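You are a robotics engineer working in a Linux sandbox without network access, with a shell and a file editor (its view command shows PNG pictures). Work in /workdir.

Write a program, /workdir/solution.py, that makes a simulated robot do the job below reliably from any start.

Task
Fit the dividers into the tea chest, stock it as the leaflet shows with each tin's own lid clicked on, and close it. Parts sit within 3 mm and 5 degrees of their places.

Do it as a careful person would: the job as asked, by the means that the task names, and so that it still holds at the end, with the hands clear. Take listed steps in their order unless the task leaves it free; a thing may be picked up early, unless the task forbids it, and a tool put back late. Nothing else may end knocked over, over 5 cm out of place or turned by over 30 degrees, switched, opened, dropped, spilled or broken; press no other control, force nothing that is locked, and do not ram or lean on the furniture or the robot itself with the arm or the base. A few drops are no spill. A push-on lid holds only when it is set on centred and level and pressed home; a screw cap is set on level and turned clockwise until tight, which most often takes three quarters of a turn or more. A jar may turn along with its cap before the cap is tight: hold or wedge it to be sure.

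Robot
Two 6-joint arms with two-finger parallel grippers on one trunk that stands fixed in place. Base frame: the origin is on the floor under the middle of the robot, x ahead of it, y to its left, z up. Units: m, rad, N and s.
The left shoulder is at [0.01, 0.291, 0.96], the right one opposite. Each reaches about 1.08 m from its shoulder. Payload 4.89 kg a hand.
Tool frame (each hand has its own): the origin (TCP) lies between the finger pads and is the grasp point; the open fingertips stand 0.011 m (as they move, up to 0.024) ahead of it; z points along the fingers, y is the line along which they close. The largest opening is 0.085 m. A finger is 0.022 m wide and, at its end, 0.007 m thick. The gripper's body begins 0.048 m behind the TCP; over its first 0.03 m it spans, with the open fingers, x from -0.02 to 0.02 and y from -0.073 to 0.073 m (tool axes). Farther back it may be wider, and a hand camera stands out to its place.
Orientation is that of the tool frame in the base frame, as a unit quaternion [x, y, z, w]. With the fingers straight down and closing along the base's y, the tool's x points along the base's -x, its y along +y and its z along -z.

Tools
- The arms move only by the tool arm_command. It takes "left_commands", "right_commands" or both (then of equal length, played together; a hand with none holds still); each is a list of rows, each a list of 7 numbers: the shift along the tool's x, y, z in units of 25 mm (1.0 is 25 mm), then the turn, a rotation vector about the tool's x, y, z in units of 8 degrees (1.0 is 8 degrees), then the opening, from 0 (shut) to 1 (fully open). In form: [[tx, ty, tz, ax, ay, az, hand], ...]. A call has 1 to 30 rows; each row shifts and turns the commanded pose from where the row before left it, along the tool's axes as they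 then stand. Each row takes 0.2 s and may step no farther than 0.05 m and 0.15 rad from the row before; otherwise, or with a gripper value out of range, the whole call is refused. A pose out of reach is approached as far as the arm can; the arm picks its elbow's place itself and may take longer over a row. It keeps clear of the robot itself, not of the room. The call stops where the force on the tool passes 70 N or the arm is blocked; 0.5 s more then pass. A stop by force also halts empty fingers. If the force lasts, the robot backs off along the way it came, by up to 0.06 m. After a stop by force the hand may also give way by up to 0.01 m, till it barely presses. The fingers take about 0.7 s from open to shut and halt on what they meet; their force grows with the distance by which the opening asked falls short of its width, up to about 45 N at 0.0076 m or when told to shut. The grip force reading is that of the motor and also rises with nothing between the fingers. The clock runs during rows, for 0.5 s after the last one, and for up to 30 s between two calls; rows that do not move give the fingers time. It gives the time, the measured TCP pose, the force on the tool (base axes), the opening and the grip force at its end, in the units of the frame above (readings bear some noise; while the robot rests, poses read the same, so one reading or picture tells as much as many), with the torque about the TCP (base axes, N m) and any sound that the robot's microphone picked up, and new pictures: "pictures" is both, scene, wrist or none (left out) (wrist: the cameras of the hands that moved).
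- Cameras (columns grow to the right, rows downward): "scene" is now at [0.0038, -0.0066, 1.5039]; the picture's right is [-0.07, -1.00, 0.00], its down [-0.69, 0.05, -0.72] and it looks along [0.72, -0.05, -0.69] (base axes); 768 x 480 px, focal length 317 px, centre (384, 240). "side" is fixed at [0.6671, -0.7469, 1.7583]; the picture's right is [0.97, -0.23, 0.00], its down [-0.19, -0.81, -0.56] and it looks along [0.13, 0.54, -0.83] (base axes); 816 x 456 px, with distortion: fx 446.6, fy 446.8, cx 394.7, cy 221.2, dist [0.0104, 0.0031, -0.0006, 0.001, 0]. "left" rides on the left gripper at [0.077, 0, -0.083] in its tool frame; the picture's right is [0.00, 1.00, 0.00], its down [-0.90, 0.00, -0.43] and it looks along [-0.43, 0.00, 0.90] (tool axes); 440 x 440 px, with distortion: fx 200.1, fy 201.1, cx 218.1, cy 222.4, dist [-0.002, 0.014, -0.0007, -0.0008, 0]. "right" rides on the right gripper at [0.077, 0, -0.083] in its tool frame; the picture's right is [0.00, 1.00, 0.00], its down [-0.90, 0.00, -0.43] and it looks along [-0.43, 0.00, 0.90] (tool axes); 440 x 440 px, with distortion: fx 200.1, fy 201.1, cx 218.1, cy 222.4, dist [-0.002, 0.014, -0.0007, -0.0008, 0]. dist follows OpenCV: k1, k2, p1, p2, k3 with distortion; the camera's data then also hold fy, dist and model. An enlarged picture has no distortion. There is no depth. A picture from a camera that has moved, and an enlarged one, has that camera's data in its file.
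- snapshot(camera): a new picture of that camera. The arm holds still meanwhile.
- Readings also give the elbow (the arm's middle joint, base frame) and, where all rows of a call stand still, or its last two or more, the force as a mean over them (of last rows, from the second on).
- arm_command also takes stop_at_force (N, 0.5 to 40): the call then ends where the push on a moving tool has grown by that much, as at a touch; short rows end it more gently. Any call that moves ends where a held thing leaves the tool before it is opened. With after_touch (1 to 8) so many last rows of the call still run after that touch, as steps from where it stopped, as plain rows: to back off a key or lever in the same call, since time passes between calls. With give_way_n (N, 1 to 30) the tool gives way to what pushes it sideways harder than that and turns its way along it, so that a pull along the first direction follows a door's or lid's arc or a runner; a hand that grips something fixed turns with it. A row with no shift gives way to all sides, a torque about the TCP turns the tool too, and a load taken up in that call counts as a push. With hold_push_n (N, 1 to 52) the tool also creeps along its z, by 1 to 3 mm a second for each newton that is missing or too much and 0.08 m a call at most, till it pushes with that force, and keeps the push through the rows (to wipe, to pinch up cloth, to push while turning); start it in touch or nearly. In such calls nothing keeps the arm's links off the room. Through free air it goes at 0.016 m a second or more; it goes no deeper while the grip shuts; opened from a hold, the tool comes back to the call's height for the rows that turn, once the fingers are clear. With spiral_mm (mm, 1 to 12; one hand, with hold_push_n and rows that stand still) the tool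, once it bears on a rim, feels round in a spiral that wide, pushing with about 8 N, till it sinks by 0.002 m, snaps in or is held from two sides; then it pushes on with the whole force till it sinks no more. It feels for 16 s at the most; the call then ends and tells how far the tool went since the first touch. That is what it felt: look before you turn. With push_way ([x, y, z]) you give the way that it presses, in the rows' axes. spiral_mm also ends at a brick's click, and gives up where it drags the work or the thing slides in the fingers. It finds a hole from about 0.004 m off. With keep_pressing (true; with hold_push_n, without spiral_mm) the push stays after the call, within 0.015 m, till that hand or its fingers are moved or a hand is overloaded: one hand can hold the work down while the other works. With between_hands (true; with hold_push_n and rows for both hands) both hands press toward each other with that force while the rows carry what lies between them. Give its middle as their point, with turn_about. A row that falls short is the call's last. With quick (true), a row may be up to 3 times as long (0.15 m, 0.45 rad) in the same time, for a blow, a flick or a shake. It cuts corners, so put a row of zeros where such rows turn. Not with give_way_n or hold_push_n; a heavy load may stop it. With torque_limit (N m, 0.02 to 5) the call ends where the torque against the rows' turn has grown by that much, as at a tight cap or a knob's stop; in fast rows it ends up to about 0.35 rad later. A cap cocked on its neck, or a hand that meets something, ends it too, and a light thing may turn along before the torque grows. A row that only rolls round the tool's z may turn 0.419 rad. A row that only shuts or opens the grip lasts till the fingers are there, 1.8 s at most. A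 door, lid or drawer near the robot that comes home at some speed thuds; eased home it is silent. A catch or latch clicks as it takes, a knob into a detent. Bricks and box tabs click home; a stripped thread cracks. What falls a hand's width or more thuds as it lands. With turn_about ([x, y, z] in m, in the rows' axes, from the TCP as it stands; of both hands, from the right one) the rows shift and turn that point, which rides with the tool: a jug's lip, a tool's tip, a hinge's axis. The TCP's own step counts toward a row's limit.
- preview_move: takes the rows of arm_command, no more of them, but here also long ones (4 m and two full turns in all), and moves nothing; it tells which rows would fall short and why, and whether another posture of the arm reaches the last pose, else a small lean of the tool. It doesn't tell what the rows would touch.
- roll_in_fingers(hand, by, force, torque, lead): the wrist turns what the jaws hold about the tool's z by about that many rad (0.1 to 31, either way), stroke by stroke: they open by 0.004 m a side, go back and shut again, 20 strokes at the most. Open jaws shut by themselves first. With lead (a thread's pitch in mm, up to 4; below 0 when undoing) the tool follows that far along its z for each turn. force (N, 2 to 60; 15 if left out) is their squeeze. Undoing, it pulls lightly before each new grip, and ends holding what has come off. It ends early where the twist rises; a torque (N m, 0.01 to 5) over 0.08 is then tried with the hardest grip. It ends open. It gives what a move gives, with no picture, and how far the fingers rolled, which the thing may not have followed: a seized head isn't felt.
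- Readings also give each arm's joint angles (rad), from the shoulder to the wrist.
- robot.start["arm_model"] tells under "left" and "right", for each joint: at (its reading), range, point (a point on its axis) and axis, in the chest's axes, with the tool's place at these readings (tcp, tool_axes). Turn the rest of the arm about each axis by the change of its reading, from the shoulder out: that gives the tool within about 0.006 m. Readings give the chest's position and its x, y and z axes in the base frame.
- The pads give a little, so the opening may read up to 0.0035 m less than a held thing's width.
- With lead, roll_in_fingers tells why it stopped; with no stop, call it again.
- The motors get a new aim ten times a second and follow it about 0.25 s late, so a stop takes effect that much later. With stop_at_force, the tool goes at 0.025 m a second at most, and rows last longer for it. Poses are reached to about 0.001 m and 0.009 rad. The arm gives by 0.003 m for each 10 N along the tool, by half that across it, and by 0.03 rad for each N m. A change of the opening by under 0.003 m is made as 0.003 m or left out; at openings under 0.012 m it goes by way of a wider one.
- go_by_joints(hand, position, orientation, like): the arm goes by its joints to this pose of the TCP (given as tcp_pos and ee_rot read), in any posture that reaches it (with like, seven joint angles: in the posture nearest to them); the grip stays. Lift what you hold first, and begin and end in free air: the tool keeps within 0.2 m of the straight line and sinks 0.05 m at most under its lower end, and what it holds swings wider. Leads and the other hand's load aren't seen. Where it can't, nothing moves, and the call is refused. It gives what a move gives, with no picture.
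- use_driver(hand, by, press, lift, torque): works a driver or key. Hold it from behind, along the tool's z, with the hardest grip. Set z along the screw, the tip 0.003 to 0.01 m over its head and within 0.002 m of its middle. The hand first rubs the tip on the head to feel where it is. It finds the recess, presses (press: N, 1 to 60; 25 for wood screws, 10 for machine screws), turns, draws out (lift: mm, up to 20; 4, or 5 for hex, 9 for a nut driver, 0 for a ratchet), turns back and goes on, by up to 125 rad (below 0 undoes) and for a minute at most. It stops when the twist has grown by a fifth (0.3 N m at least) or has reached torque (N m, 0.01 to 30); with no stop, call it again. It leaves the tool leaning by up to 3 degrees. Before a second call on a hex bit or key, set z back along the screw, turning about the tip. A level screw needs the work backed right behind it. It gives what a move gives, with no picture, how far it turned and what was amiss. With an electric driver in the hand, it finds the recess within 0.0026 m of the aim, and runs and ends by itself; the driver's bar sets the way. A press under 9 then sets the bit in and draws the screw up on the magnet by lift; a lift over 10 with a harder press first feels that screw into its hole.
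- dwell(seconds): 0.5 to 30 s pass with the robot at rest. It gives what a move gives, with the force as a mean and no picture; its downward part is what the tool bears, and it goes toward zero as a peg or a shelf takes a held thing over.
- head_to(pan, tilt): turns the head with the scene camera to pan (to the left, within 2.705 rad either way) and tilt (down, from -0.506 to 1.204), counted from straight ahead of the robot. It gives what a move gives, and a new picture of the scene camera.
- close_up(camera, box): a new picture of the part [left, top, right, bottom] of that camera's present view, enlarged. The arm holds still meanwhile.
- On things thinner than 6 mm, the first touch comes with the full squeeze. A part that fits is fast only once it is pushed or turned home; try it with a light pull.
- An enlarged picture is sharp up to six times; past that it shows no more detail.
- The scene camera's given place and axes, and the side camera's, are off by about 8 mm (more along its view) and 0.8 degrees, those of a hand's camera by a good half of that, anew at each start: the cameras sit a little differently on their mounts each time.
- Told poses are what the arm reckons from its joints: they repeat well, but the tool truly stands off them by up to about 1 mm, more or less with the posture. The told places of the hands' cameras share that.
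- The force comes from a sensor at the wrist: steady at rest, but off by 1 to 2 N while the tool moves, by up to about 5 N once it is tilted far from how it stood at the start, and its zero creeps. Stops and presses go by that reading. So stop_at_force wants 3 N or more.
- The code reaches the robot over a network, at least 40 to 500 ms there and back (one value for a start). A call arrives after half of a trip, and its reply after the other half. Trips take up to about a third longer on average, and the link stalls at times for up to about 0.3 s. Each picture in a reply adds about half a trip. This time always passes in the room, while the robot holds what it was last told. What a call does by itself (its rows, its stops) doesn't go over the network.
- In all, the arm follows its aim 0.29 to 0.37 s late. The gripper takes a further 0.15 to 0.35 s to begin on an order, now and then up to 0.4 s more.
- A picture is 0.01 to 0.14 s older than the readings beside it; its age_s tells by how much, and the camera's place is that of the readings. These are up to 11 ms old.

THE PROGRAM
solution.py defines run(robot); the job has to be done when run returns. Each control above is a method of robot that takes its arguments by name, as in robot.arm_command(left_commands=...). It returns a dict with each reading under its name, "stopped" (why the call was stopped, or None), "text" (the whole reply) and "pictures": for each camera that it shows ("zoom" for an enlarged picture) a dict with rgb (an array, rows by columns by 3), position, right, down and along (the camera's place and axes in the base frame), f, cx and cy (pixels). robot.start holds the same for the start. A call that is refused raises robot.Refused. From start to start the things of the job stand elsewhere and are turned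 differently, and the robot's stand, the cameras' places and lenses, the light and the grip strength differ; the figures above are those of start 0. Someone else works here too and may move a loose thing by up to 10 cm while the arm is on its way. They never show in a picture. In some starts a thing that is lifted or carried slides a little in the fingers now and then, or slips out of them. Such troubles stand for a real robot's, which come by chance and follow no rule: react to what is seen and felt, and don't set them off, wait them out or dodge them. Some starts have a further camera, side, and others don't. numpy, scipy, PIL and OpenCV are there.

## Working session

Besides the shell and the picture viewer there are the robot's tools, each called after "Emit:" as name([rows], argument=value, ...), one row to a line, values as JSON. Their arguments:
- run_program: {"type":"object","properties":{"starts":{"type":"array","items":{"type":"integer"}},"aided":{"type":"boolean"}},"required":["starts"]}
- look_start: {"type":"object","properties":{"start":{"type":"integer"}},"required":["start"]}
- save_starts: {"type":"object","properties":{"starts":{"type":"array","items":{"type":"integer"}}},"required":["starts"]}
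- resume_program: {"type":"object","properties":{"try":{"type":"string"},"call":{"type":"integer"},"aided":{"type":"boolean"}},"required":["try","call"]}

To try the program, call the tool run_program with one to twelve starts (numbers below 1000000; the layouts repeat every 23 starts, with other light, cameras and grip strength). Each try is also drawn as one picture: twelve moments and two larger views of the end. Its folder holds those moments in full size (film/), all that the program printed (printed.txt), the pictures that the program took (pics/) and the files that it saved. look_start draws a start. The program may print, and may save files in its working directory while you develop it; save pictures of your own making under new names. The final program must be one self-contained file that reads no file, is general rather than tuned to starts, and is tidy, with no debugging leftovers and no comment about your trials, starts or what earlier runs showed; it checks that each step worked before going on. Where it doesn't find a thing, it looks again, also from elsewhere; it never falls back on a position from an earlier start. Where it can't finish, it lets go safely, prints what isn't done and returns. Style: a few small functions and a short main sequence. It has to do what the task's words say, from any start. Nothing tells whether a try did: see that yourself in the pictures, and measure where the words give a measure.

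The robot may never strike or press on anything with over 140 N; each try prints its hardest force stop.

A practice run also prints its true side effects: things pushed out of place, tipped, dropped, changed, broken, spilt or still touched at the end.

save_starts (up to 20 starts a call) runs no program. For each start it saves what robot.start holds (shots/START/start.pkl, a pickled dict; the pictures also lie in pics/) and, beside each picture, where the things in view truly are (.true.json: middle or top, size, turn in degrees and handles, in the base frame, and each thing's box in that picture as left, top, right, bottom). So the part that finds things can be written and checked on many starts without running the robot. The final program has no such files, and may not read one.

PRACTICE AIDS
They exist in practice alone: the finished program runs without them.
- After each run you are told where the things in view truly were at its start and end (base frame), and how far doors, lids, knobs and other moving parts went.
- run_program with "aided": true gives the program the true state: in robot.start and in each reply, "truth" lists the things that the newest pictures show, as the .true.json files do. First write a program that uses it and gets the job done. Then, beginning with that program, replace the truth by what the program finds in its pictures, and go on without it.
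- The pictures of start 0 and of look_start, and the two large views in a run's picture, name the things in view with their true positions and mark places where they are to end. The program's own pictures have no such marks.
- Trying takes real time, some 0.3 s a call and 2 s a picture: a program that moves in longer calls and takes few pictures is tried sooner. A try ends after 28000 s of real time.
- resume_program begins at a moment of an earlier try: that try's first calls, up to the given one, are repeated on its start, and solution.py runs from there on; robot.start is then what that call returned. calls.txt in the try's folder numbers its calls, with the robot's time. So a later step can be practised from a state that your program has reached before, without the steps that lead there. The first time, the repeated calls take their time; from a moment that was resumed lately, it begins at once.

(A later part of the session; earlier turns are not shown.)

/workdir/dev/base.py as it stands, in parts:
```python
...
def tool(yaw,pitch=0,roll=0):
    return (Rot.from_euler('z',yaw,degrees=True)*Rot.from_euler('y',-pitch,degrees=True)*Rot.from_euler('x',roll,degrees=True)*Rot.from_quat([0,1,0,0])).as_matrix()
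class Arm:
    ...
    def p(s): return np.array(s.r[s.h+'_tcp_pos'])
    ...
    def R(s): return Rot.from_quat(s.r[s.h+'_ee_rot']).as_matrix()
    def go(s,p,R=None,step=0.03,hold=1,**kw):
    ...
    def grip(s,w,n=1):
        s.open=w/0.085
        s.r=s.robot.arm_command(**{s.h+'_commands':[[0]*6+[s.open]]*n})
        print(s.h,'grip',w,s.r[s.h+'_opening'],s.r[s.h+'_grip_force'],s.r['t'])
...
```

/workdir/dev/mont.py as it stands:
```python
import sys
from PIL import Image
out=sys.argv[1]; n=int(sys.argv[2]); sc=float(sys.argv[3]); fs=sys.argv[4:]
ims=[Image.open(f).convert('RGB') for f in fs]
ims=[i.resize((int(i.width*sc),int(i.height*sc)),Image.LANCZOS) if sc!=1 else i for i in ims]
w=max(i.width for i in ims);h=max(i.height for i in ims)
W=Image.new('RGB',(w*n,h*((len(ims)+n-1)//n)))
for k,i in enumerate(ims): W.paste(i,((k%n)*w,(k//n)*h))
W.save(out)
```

```bash
cd /workdir; head -48 runs/007_start7/printed.txt | cut -c1-230; python3 dev/mont.py dev/m.png 4 1 $(ls runs/007_start7/pics/*zoom.png | head -12);  python3 dev/mont.py dev/m2.png 4 1 $(ls runs/007_start7/pics/*.png | grep -v 000_ | tail -9)
```

```text
dict_keys(['stopped', 'text', 'taken', 'pictures'])
left t 3.5 p [0.6002 0.1002 1.05  ] err [0.2 0.2 0. ] [0.   0.   0.11] F [0.2, -0.2, 0.2] o 0.0852 None
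right t 7.2 p [ 0.6006 -0.2002  1.0494] err [ 0.6 -0.2 -0.6] [ 0.08  0.08 -0.  ] F [0.5, -0.6, 0.0] o 0.0852 None
right t 10.8 p [ 0.6001 -0.1642  1.1669] err [  0.1  -4.2 -13.1] [ 0.34 11.03 -0.03] F [-0.8, 1.6, 2.0] o 0.0852 None
left t 14.5 p [0.6002 0.1001 1.05  ] err [0.2 0.1 0. ] [-0.16  0.   -0.  ] F [0.1, -0.2, 0.2] o 0.0852 None
left grip 0.085 0.0852 0.1 15.8
left grip 0.046 0.0465 0.0 18.3
left grip 0 0.0 27.7 21.1
left t 26.7 p [0.6001 0.1    1.0502] err [0.1 0.  0.2] [ 0.    0.   -0.23] F [-0.1, 0.1, 0.4] o 0.0 None
left grip 0.085 0.0852 0.1 29.0
left grip 0.046 0.0465 0.0 31.5
left grip 0 0.0 28.2 34.7
left t 39.9 p [0.6302 0.3303 0.8998] err [ 0.2  0.3 -0.2] [ 0.    0.   -0.23] F [-0.1, -0.4, 0.2] o 0.0 None
left t 42.2 p [0.6308 0.3301 0.774 ] err [0.8 0.1 0. ] [0. 0. 0.] F [0.2, 0.2, 0.3] o 0.0 None
left t 44.7 p [0.6297 0.3301 0.7645] err [-0.3  0.1 10.5] [0. 0. 0.] F [0.0, -0.5, 0.4] o 0.0 stopped in row 8 (left hand): the force on the tool changed by as much as was asked; the commanded pose now lies on the row's line, as f
['t: 44.7'] tip z 0.7404999999999999
left t 47.0 p [0.63   0.33   0.8998] err [ 0.   0.  -0.2] [0. 0. 0.] F [0.1, -0.2, 0.0] o 0.0 None
left t 49.7 p [0.7226 0.1594 0.8994] err [-0.4 -0.6 -0.6] [0.   0.   0.11] F [-0.4, -0.1, 0.2] o 0.0 None
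left t 51.8 p [0.7233 0.1605 0.7844] err [0.3 0.5 0.4] [ 0.11 -0.11 -0.  ] F [0.1, -0.3, 0.5] o 0.0 None
left t 54.5 p [0.7235 0.1602 0.7722] err [ 0.5  0.2 18.2] [0. 0. 0.] F [-0.2, 0.0, 1.0] o 0.0 stopped in row 9 (left hand): the force on the tool changed by as much as was asked; the commanded pose now lies on the row's line, as f
['t: 54.5'] tip z 0.7482
left t 56.9 p [0.723  0.1602 0.9003] err [0.  0.2 0.3] [0. 0. 0.] F [0.1, -0.3, -0.1] o 0.0 None
left t 60.4 p [0.8764 0.4441 0.9011] err [0.4 0.1 1.1] [ 0.11 -0.11  0.11] F [0.1, -0.1, 0.3] o 0.0 None
left t 62.4 p [0.8759 0.4437 0.8082] err [-0.1 -0.3 -0.8] [ 0.    0.11 -0.  ] F [0.0, -0.4, 0.6] o 0.0 None
left t 65.1 p [0.8763 0.4438 0.7983] err [ 0.3 -0.2 14.3] [-0.   -0.11  0.  ] F [-0.2, -0.2, 0.6] o 0.0 stopped in row 9 (left hand): the force on the tool changed by as much as was asked; the commanded pose now lies on the row's 
['t: 65.1'] tip z 0.7743
left t 67.2 p [0.8761 0.4436 0.8998] err [ 0.1 -0.4 -0.2] [0. 0. 0.] F [0.0, 0.0, -0.1] o 0.0 None
left t 69.2 p [0.8761 0.5582 0.9001] err [ 0.1 -0.8  0.1] [-0.34  0.    0.11] F [0.1, -0.1, 0.0] o 0.0 None
left t 71.3 p [0.8762 0.5589 0.7897] err [ 0.2 -0.1  0.7] [0. 0. 0.] F [-0.2, -0.2, 0.3] o 0.0 None
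left t 74.0 p [0.876  0.559  0.7784] err [ 0.   0.  14.4] [0. 0. 0.] F [0.0, -0.1, 0.8] o 0.0 stopped in row 9 (left hand): the force on the tool changed by as much as was asked; the commanded pose now lies on the row's line, as f
['t: 74.0'] tip z 0.7544
left t 76.3 p [0.8758 0.559  0.8997] err [-0.2  0.  -0.3] [0. 0. 0.] F [0.0, -0.4, -0.2] o 0.0 None
left t 79.7 p [0.905  0.2529 0.9007] err [ 1.  -0.1  0.7] [0.   0.   0.11] F [-0.3, 0.2, -0.2] o 0.0 None
left t 81.8 p [0.9037 0.2531 0.7833] err [-0.3  0.1 -0.7] [0. 0. 0.] F [-0.5, -0.2, 0.0] o 0.0 None
left t 84.1 p [0.9037 0.2529 0.7752] err [-0.3 -0.1 11.2] [0. 0. 0.] F [-0.5, -0.1, 0.9] o 0.0 stopped in row 7 (left hand): the force on the tool changed by as much as was asked; the commanded pose now lies on the row's line, as 
['t: 84.1'] tip z 0.7512
left t 86.4 p [0.9044 0.253  0.9006] err [0.4 0.  0.6] [0. 0. 0.] F [0.3, -0.1, 0.0] o 0.0 None
left grip 0.07 0.0708 0.1 88.4
left t 90.7 p [0.9035 0.2527 0.7641] err [-0.5 -0.3 -0.9] [0. 0. 0.] F [0.1, 0.0, 0.0] o 0.0705 None
left grip 0.04 0.0513 32.3 92.8
left t 94.8 p [0.9035 0.2535 0.8506] err [-0.5  0.5  0.6] [0. 0. 0.] F [-0.5, -0.4, -0.4] o 0.0513 None
left t 99.5 p [0.6016 0.0987 1.0494] err [ 1.6 -1.3 -0.6] [ 0.11  0.23 -0.34] F [-0.3, 0.1, -0.3] o 0.0513 None
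left t 104.2 p [0.6    0.0999 1.0802] err [ 0.  -0.1  0.2] [-0.09  0.1   0.16] F [1.0, 0.9, -1.4] o 0.0513 None
left t 109.0 p [0.5989 0.0995 1.0503] err [-1.1 -0.5  0.3] [-0.23 -0.11  0.11] F [-0.3, 0.1, 0.0] o 0.0513 None
left t 112.3 p [0.8399 0.2209 0.8912] err [-64.1 -32.1  41.2] [0.34 0.11 0.11] F [-0.1, -0.6, 0.1] o 0.0408 stopped in row 12 (left hand): the held thing left the tool; the commanded pose is now the measured one
left t 114.6 p [0.9042 0.2525 0.7652] err [ 0.2 -0.5 -0.3] [-0.   -0.11  0.  ] F [0.0, 0.1, 0.4] o 0.0405 None
left grip 0.06 0.0603 0.1 116.3
left t 118.2 p [0.904  0.2534 0.8497] err [ 0.   0.4 -0.3] [0. 0. 0.] F [0.2, 0.0, -0.4] o 0.0609 None
```

View /workdir/dev/m.png

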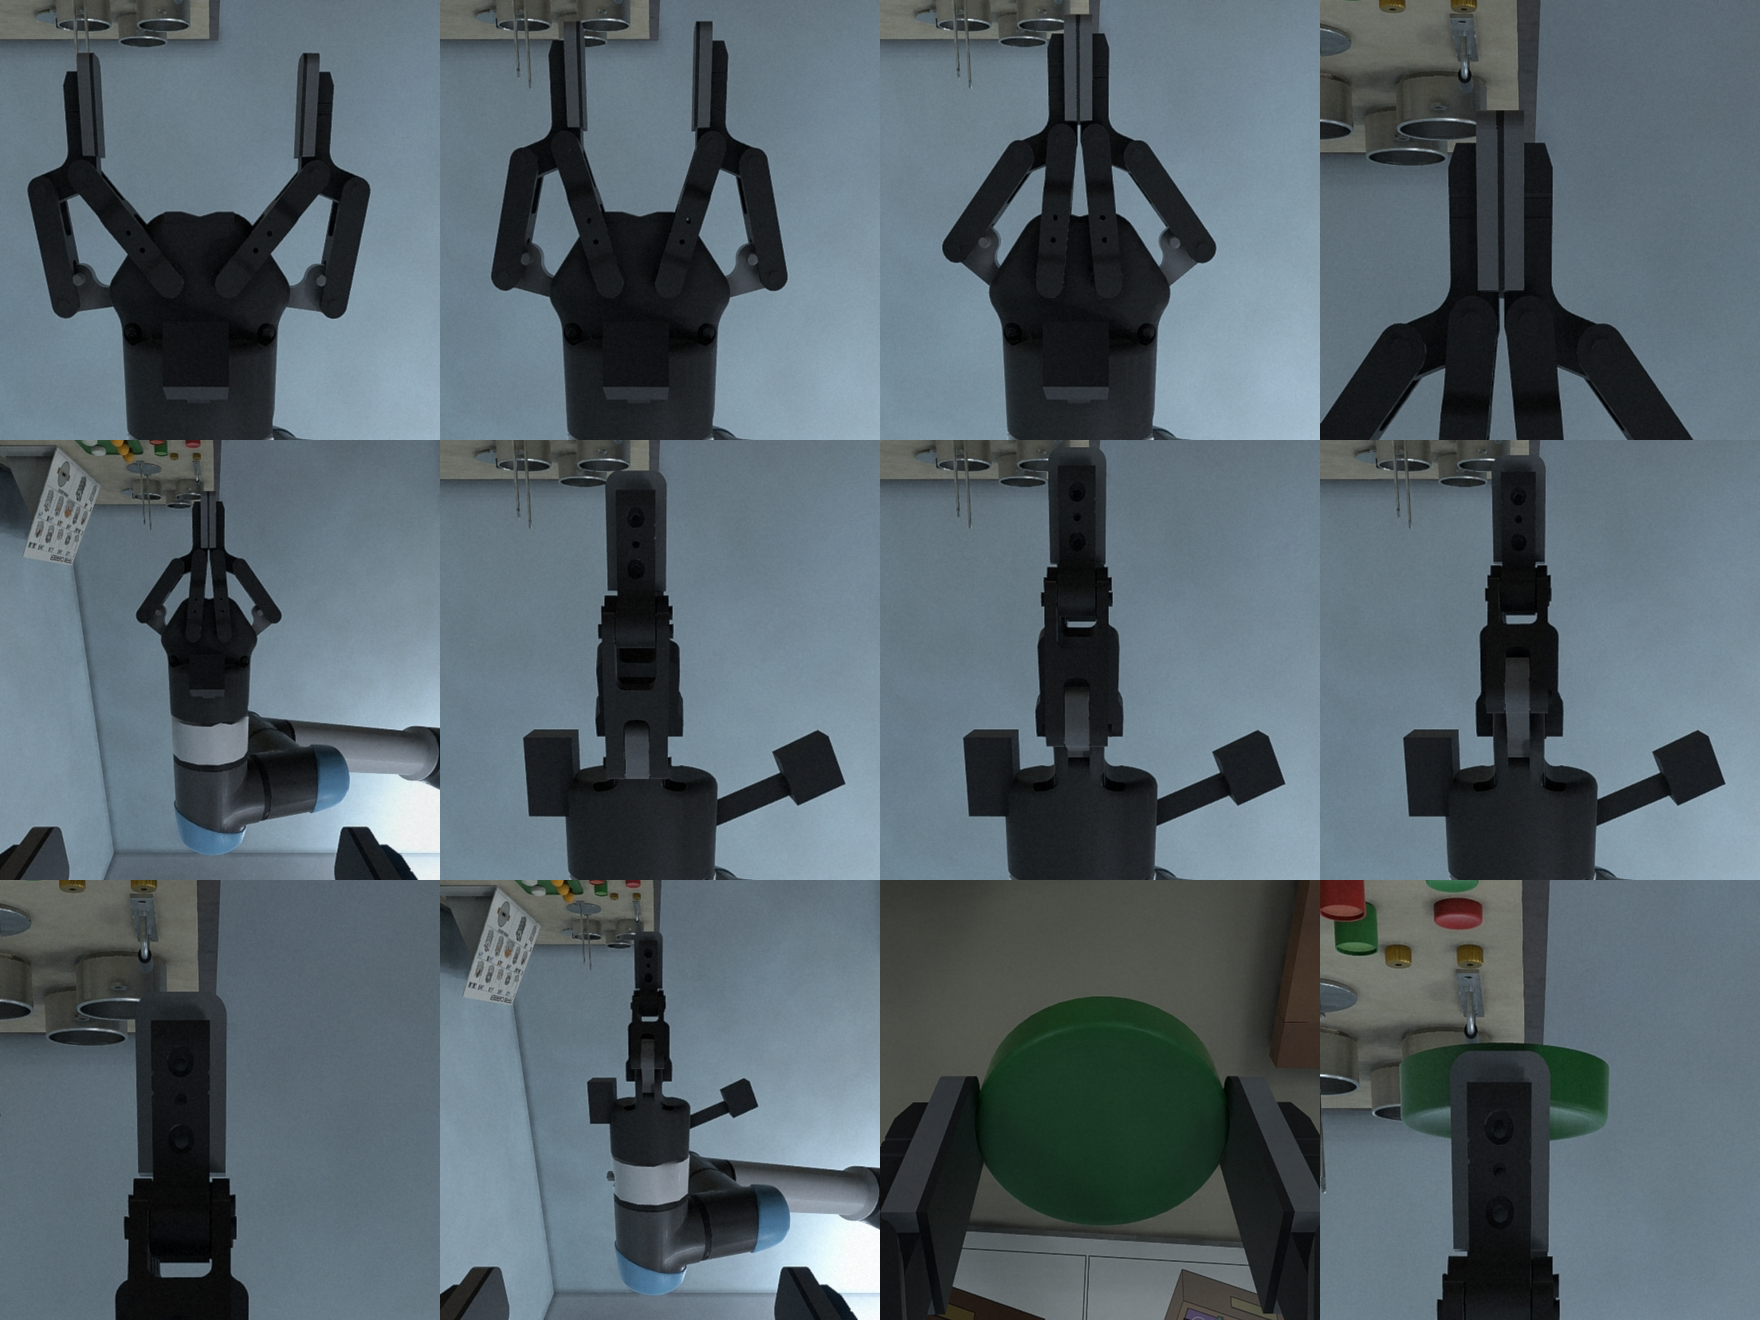

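View /workdir/dev/m2.png

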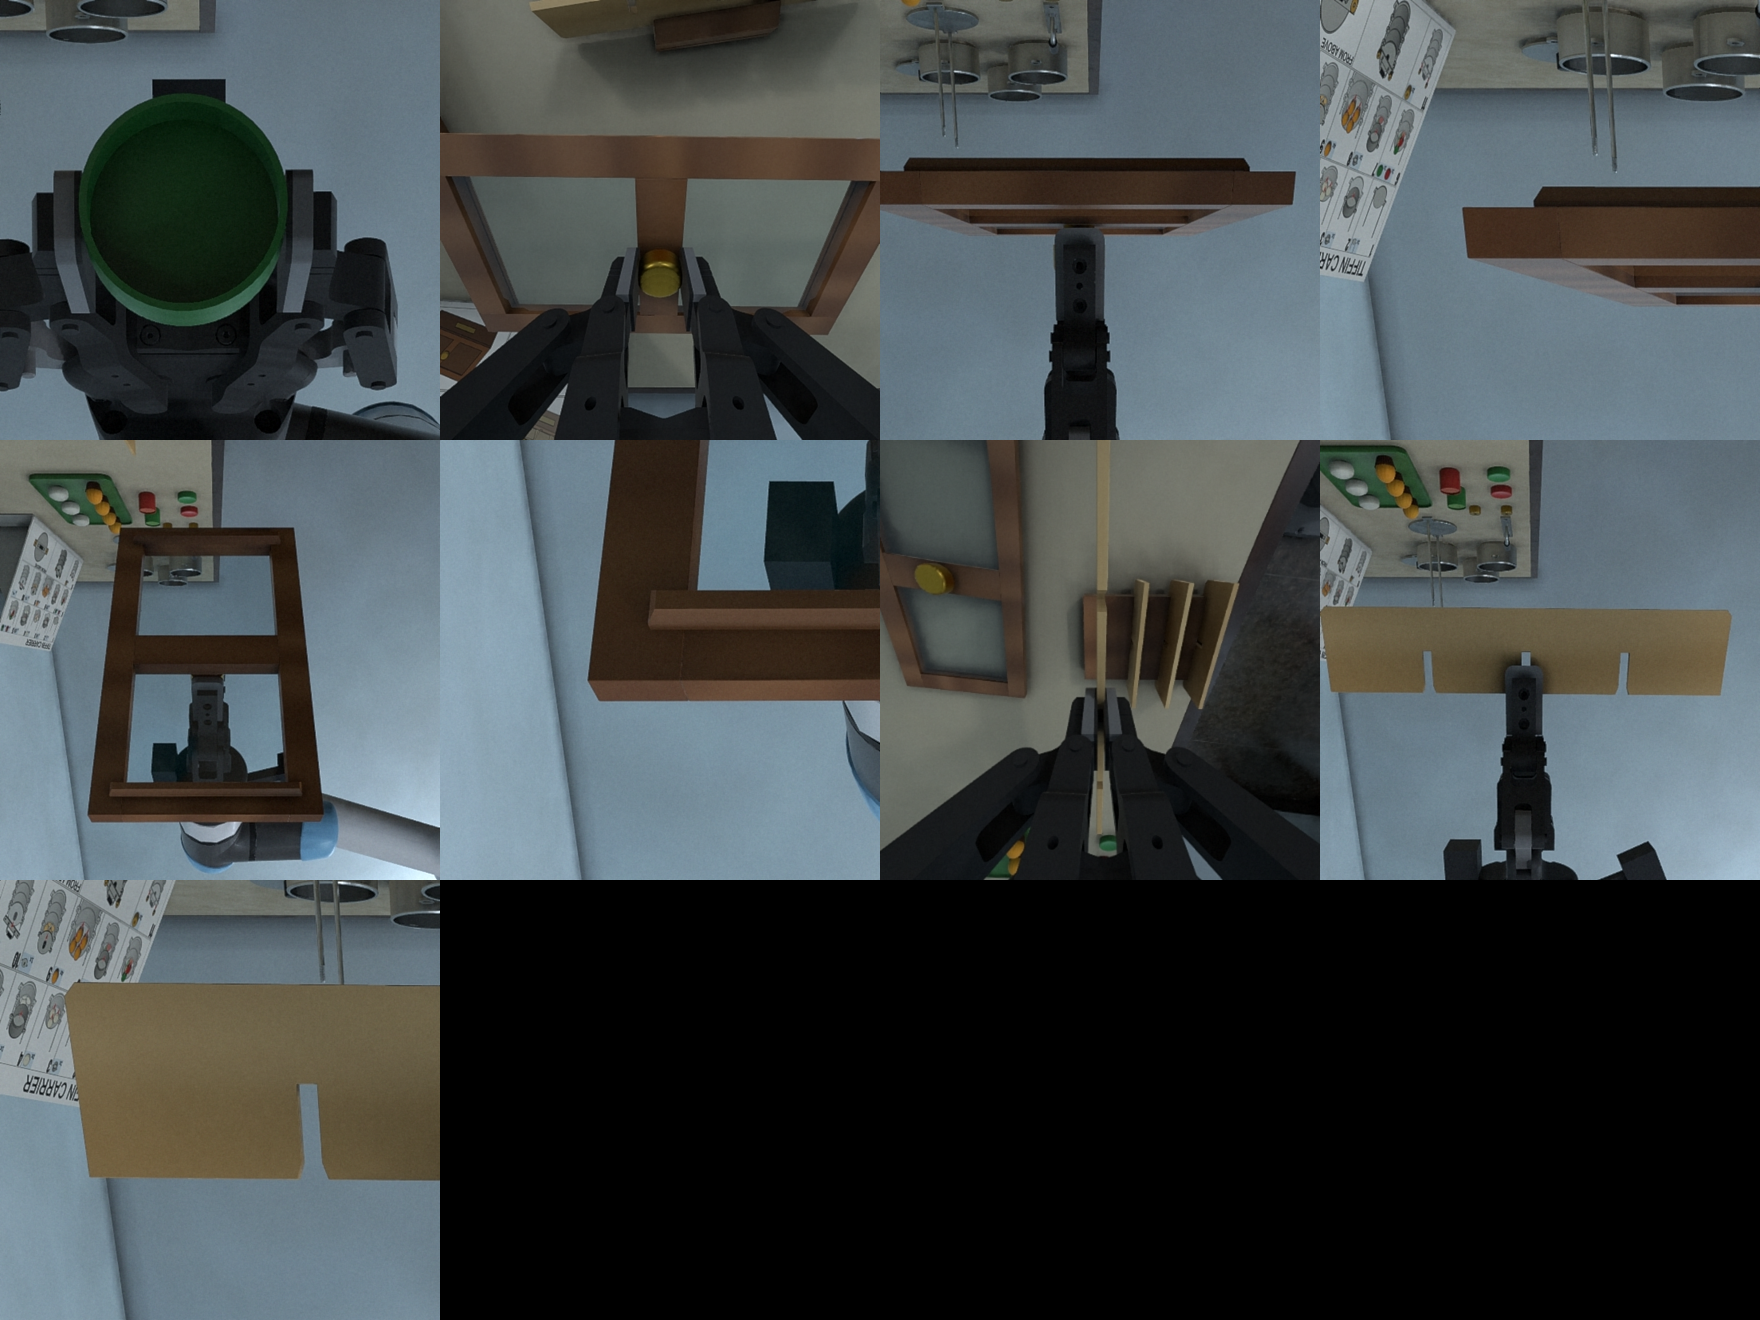

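```bash
cd /workdir; cat dev/base.py | sed "s/^        print(s.h,'t'.*$/        pass/; s/^        print(s.h,'grip'.*$/        pass/" > solution.py; cat >> solution.py <<'E'
def run(robot):
    Rr=Arm(robot,'right')
    T=robot.start['truth']
    if isinstance(T,dict): print(T.keys()); T=T.get('things',T)
    def find(name):
        r=robot.snapshot(camera='right')
        return next((t for t in r['truth'] if t['name']==name),None)
    items=[t for t in T if ('tin' in t['name'] or 'carton' in t['name']) and np.hypot(t['centre'][0]-0.06,t['centre'][1]+0.42)<0.88]
    items.sort(key=lambda t:t['centre'][1])
    for t in items[:4]:
        c=np.array(t['centre']); yaw=(t['yaw']+45)%90-45 if 'carton' in t['name'] else 0
        Rr.grip(0.07); Rr.go([c[0],c[1],0.88],tool(yaw))
        t2=find(t['name'])
        if t2 and np.linalg.norm(np.array(t2['centre'])-c)>0.003:
            print('moved',t['name'],c,t2['centre']); continue
        z=0.765 if 'lid' in t['name'] else t['foot_top_z'][1]-0.004
        Rr.go([c[0],c[1],z]); Rr.grip(0.0,2)
        print(t['name'],'open',Rr.r['right_opening'],Rr.r['right_grip_force'],'t',Rr.r['t'])
        if Rr.r['right_opening']<0.03: continue
        lost=False
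        for k,d in enumerate([[0,0,0.09],[0.0,0.2,0.09],[0,0,0.09]]):
            r=Rr.go(np.array([c[0],c[1],z])+d,step=0.02)
            t2=find(t['name'])
            print('   t',r['t'],'inhand',None if t2 is None else (np.round(Rr.R.T@(np.array(t2['centre'])-Rr.p)*1000,0).tolist(),t2['tilt'],t2['yaw']),r['right_opening'],(r['stopped'] or '')[:60])
            if r['stopped']: lost=True; print([l for l in r['text'].split('\n') if 'sound' in l or 'heard' in l]); break
        if not lost:
            Rr.go([c[0],c[1],z+0.02]); Rr.go([c[0],c[1],z],step=0.005,stop_at_force=4)
        Rr.grip(0.07); Rr.go([*Rr.p[:2],0.88])
E
```

```text
(no output)
```

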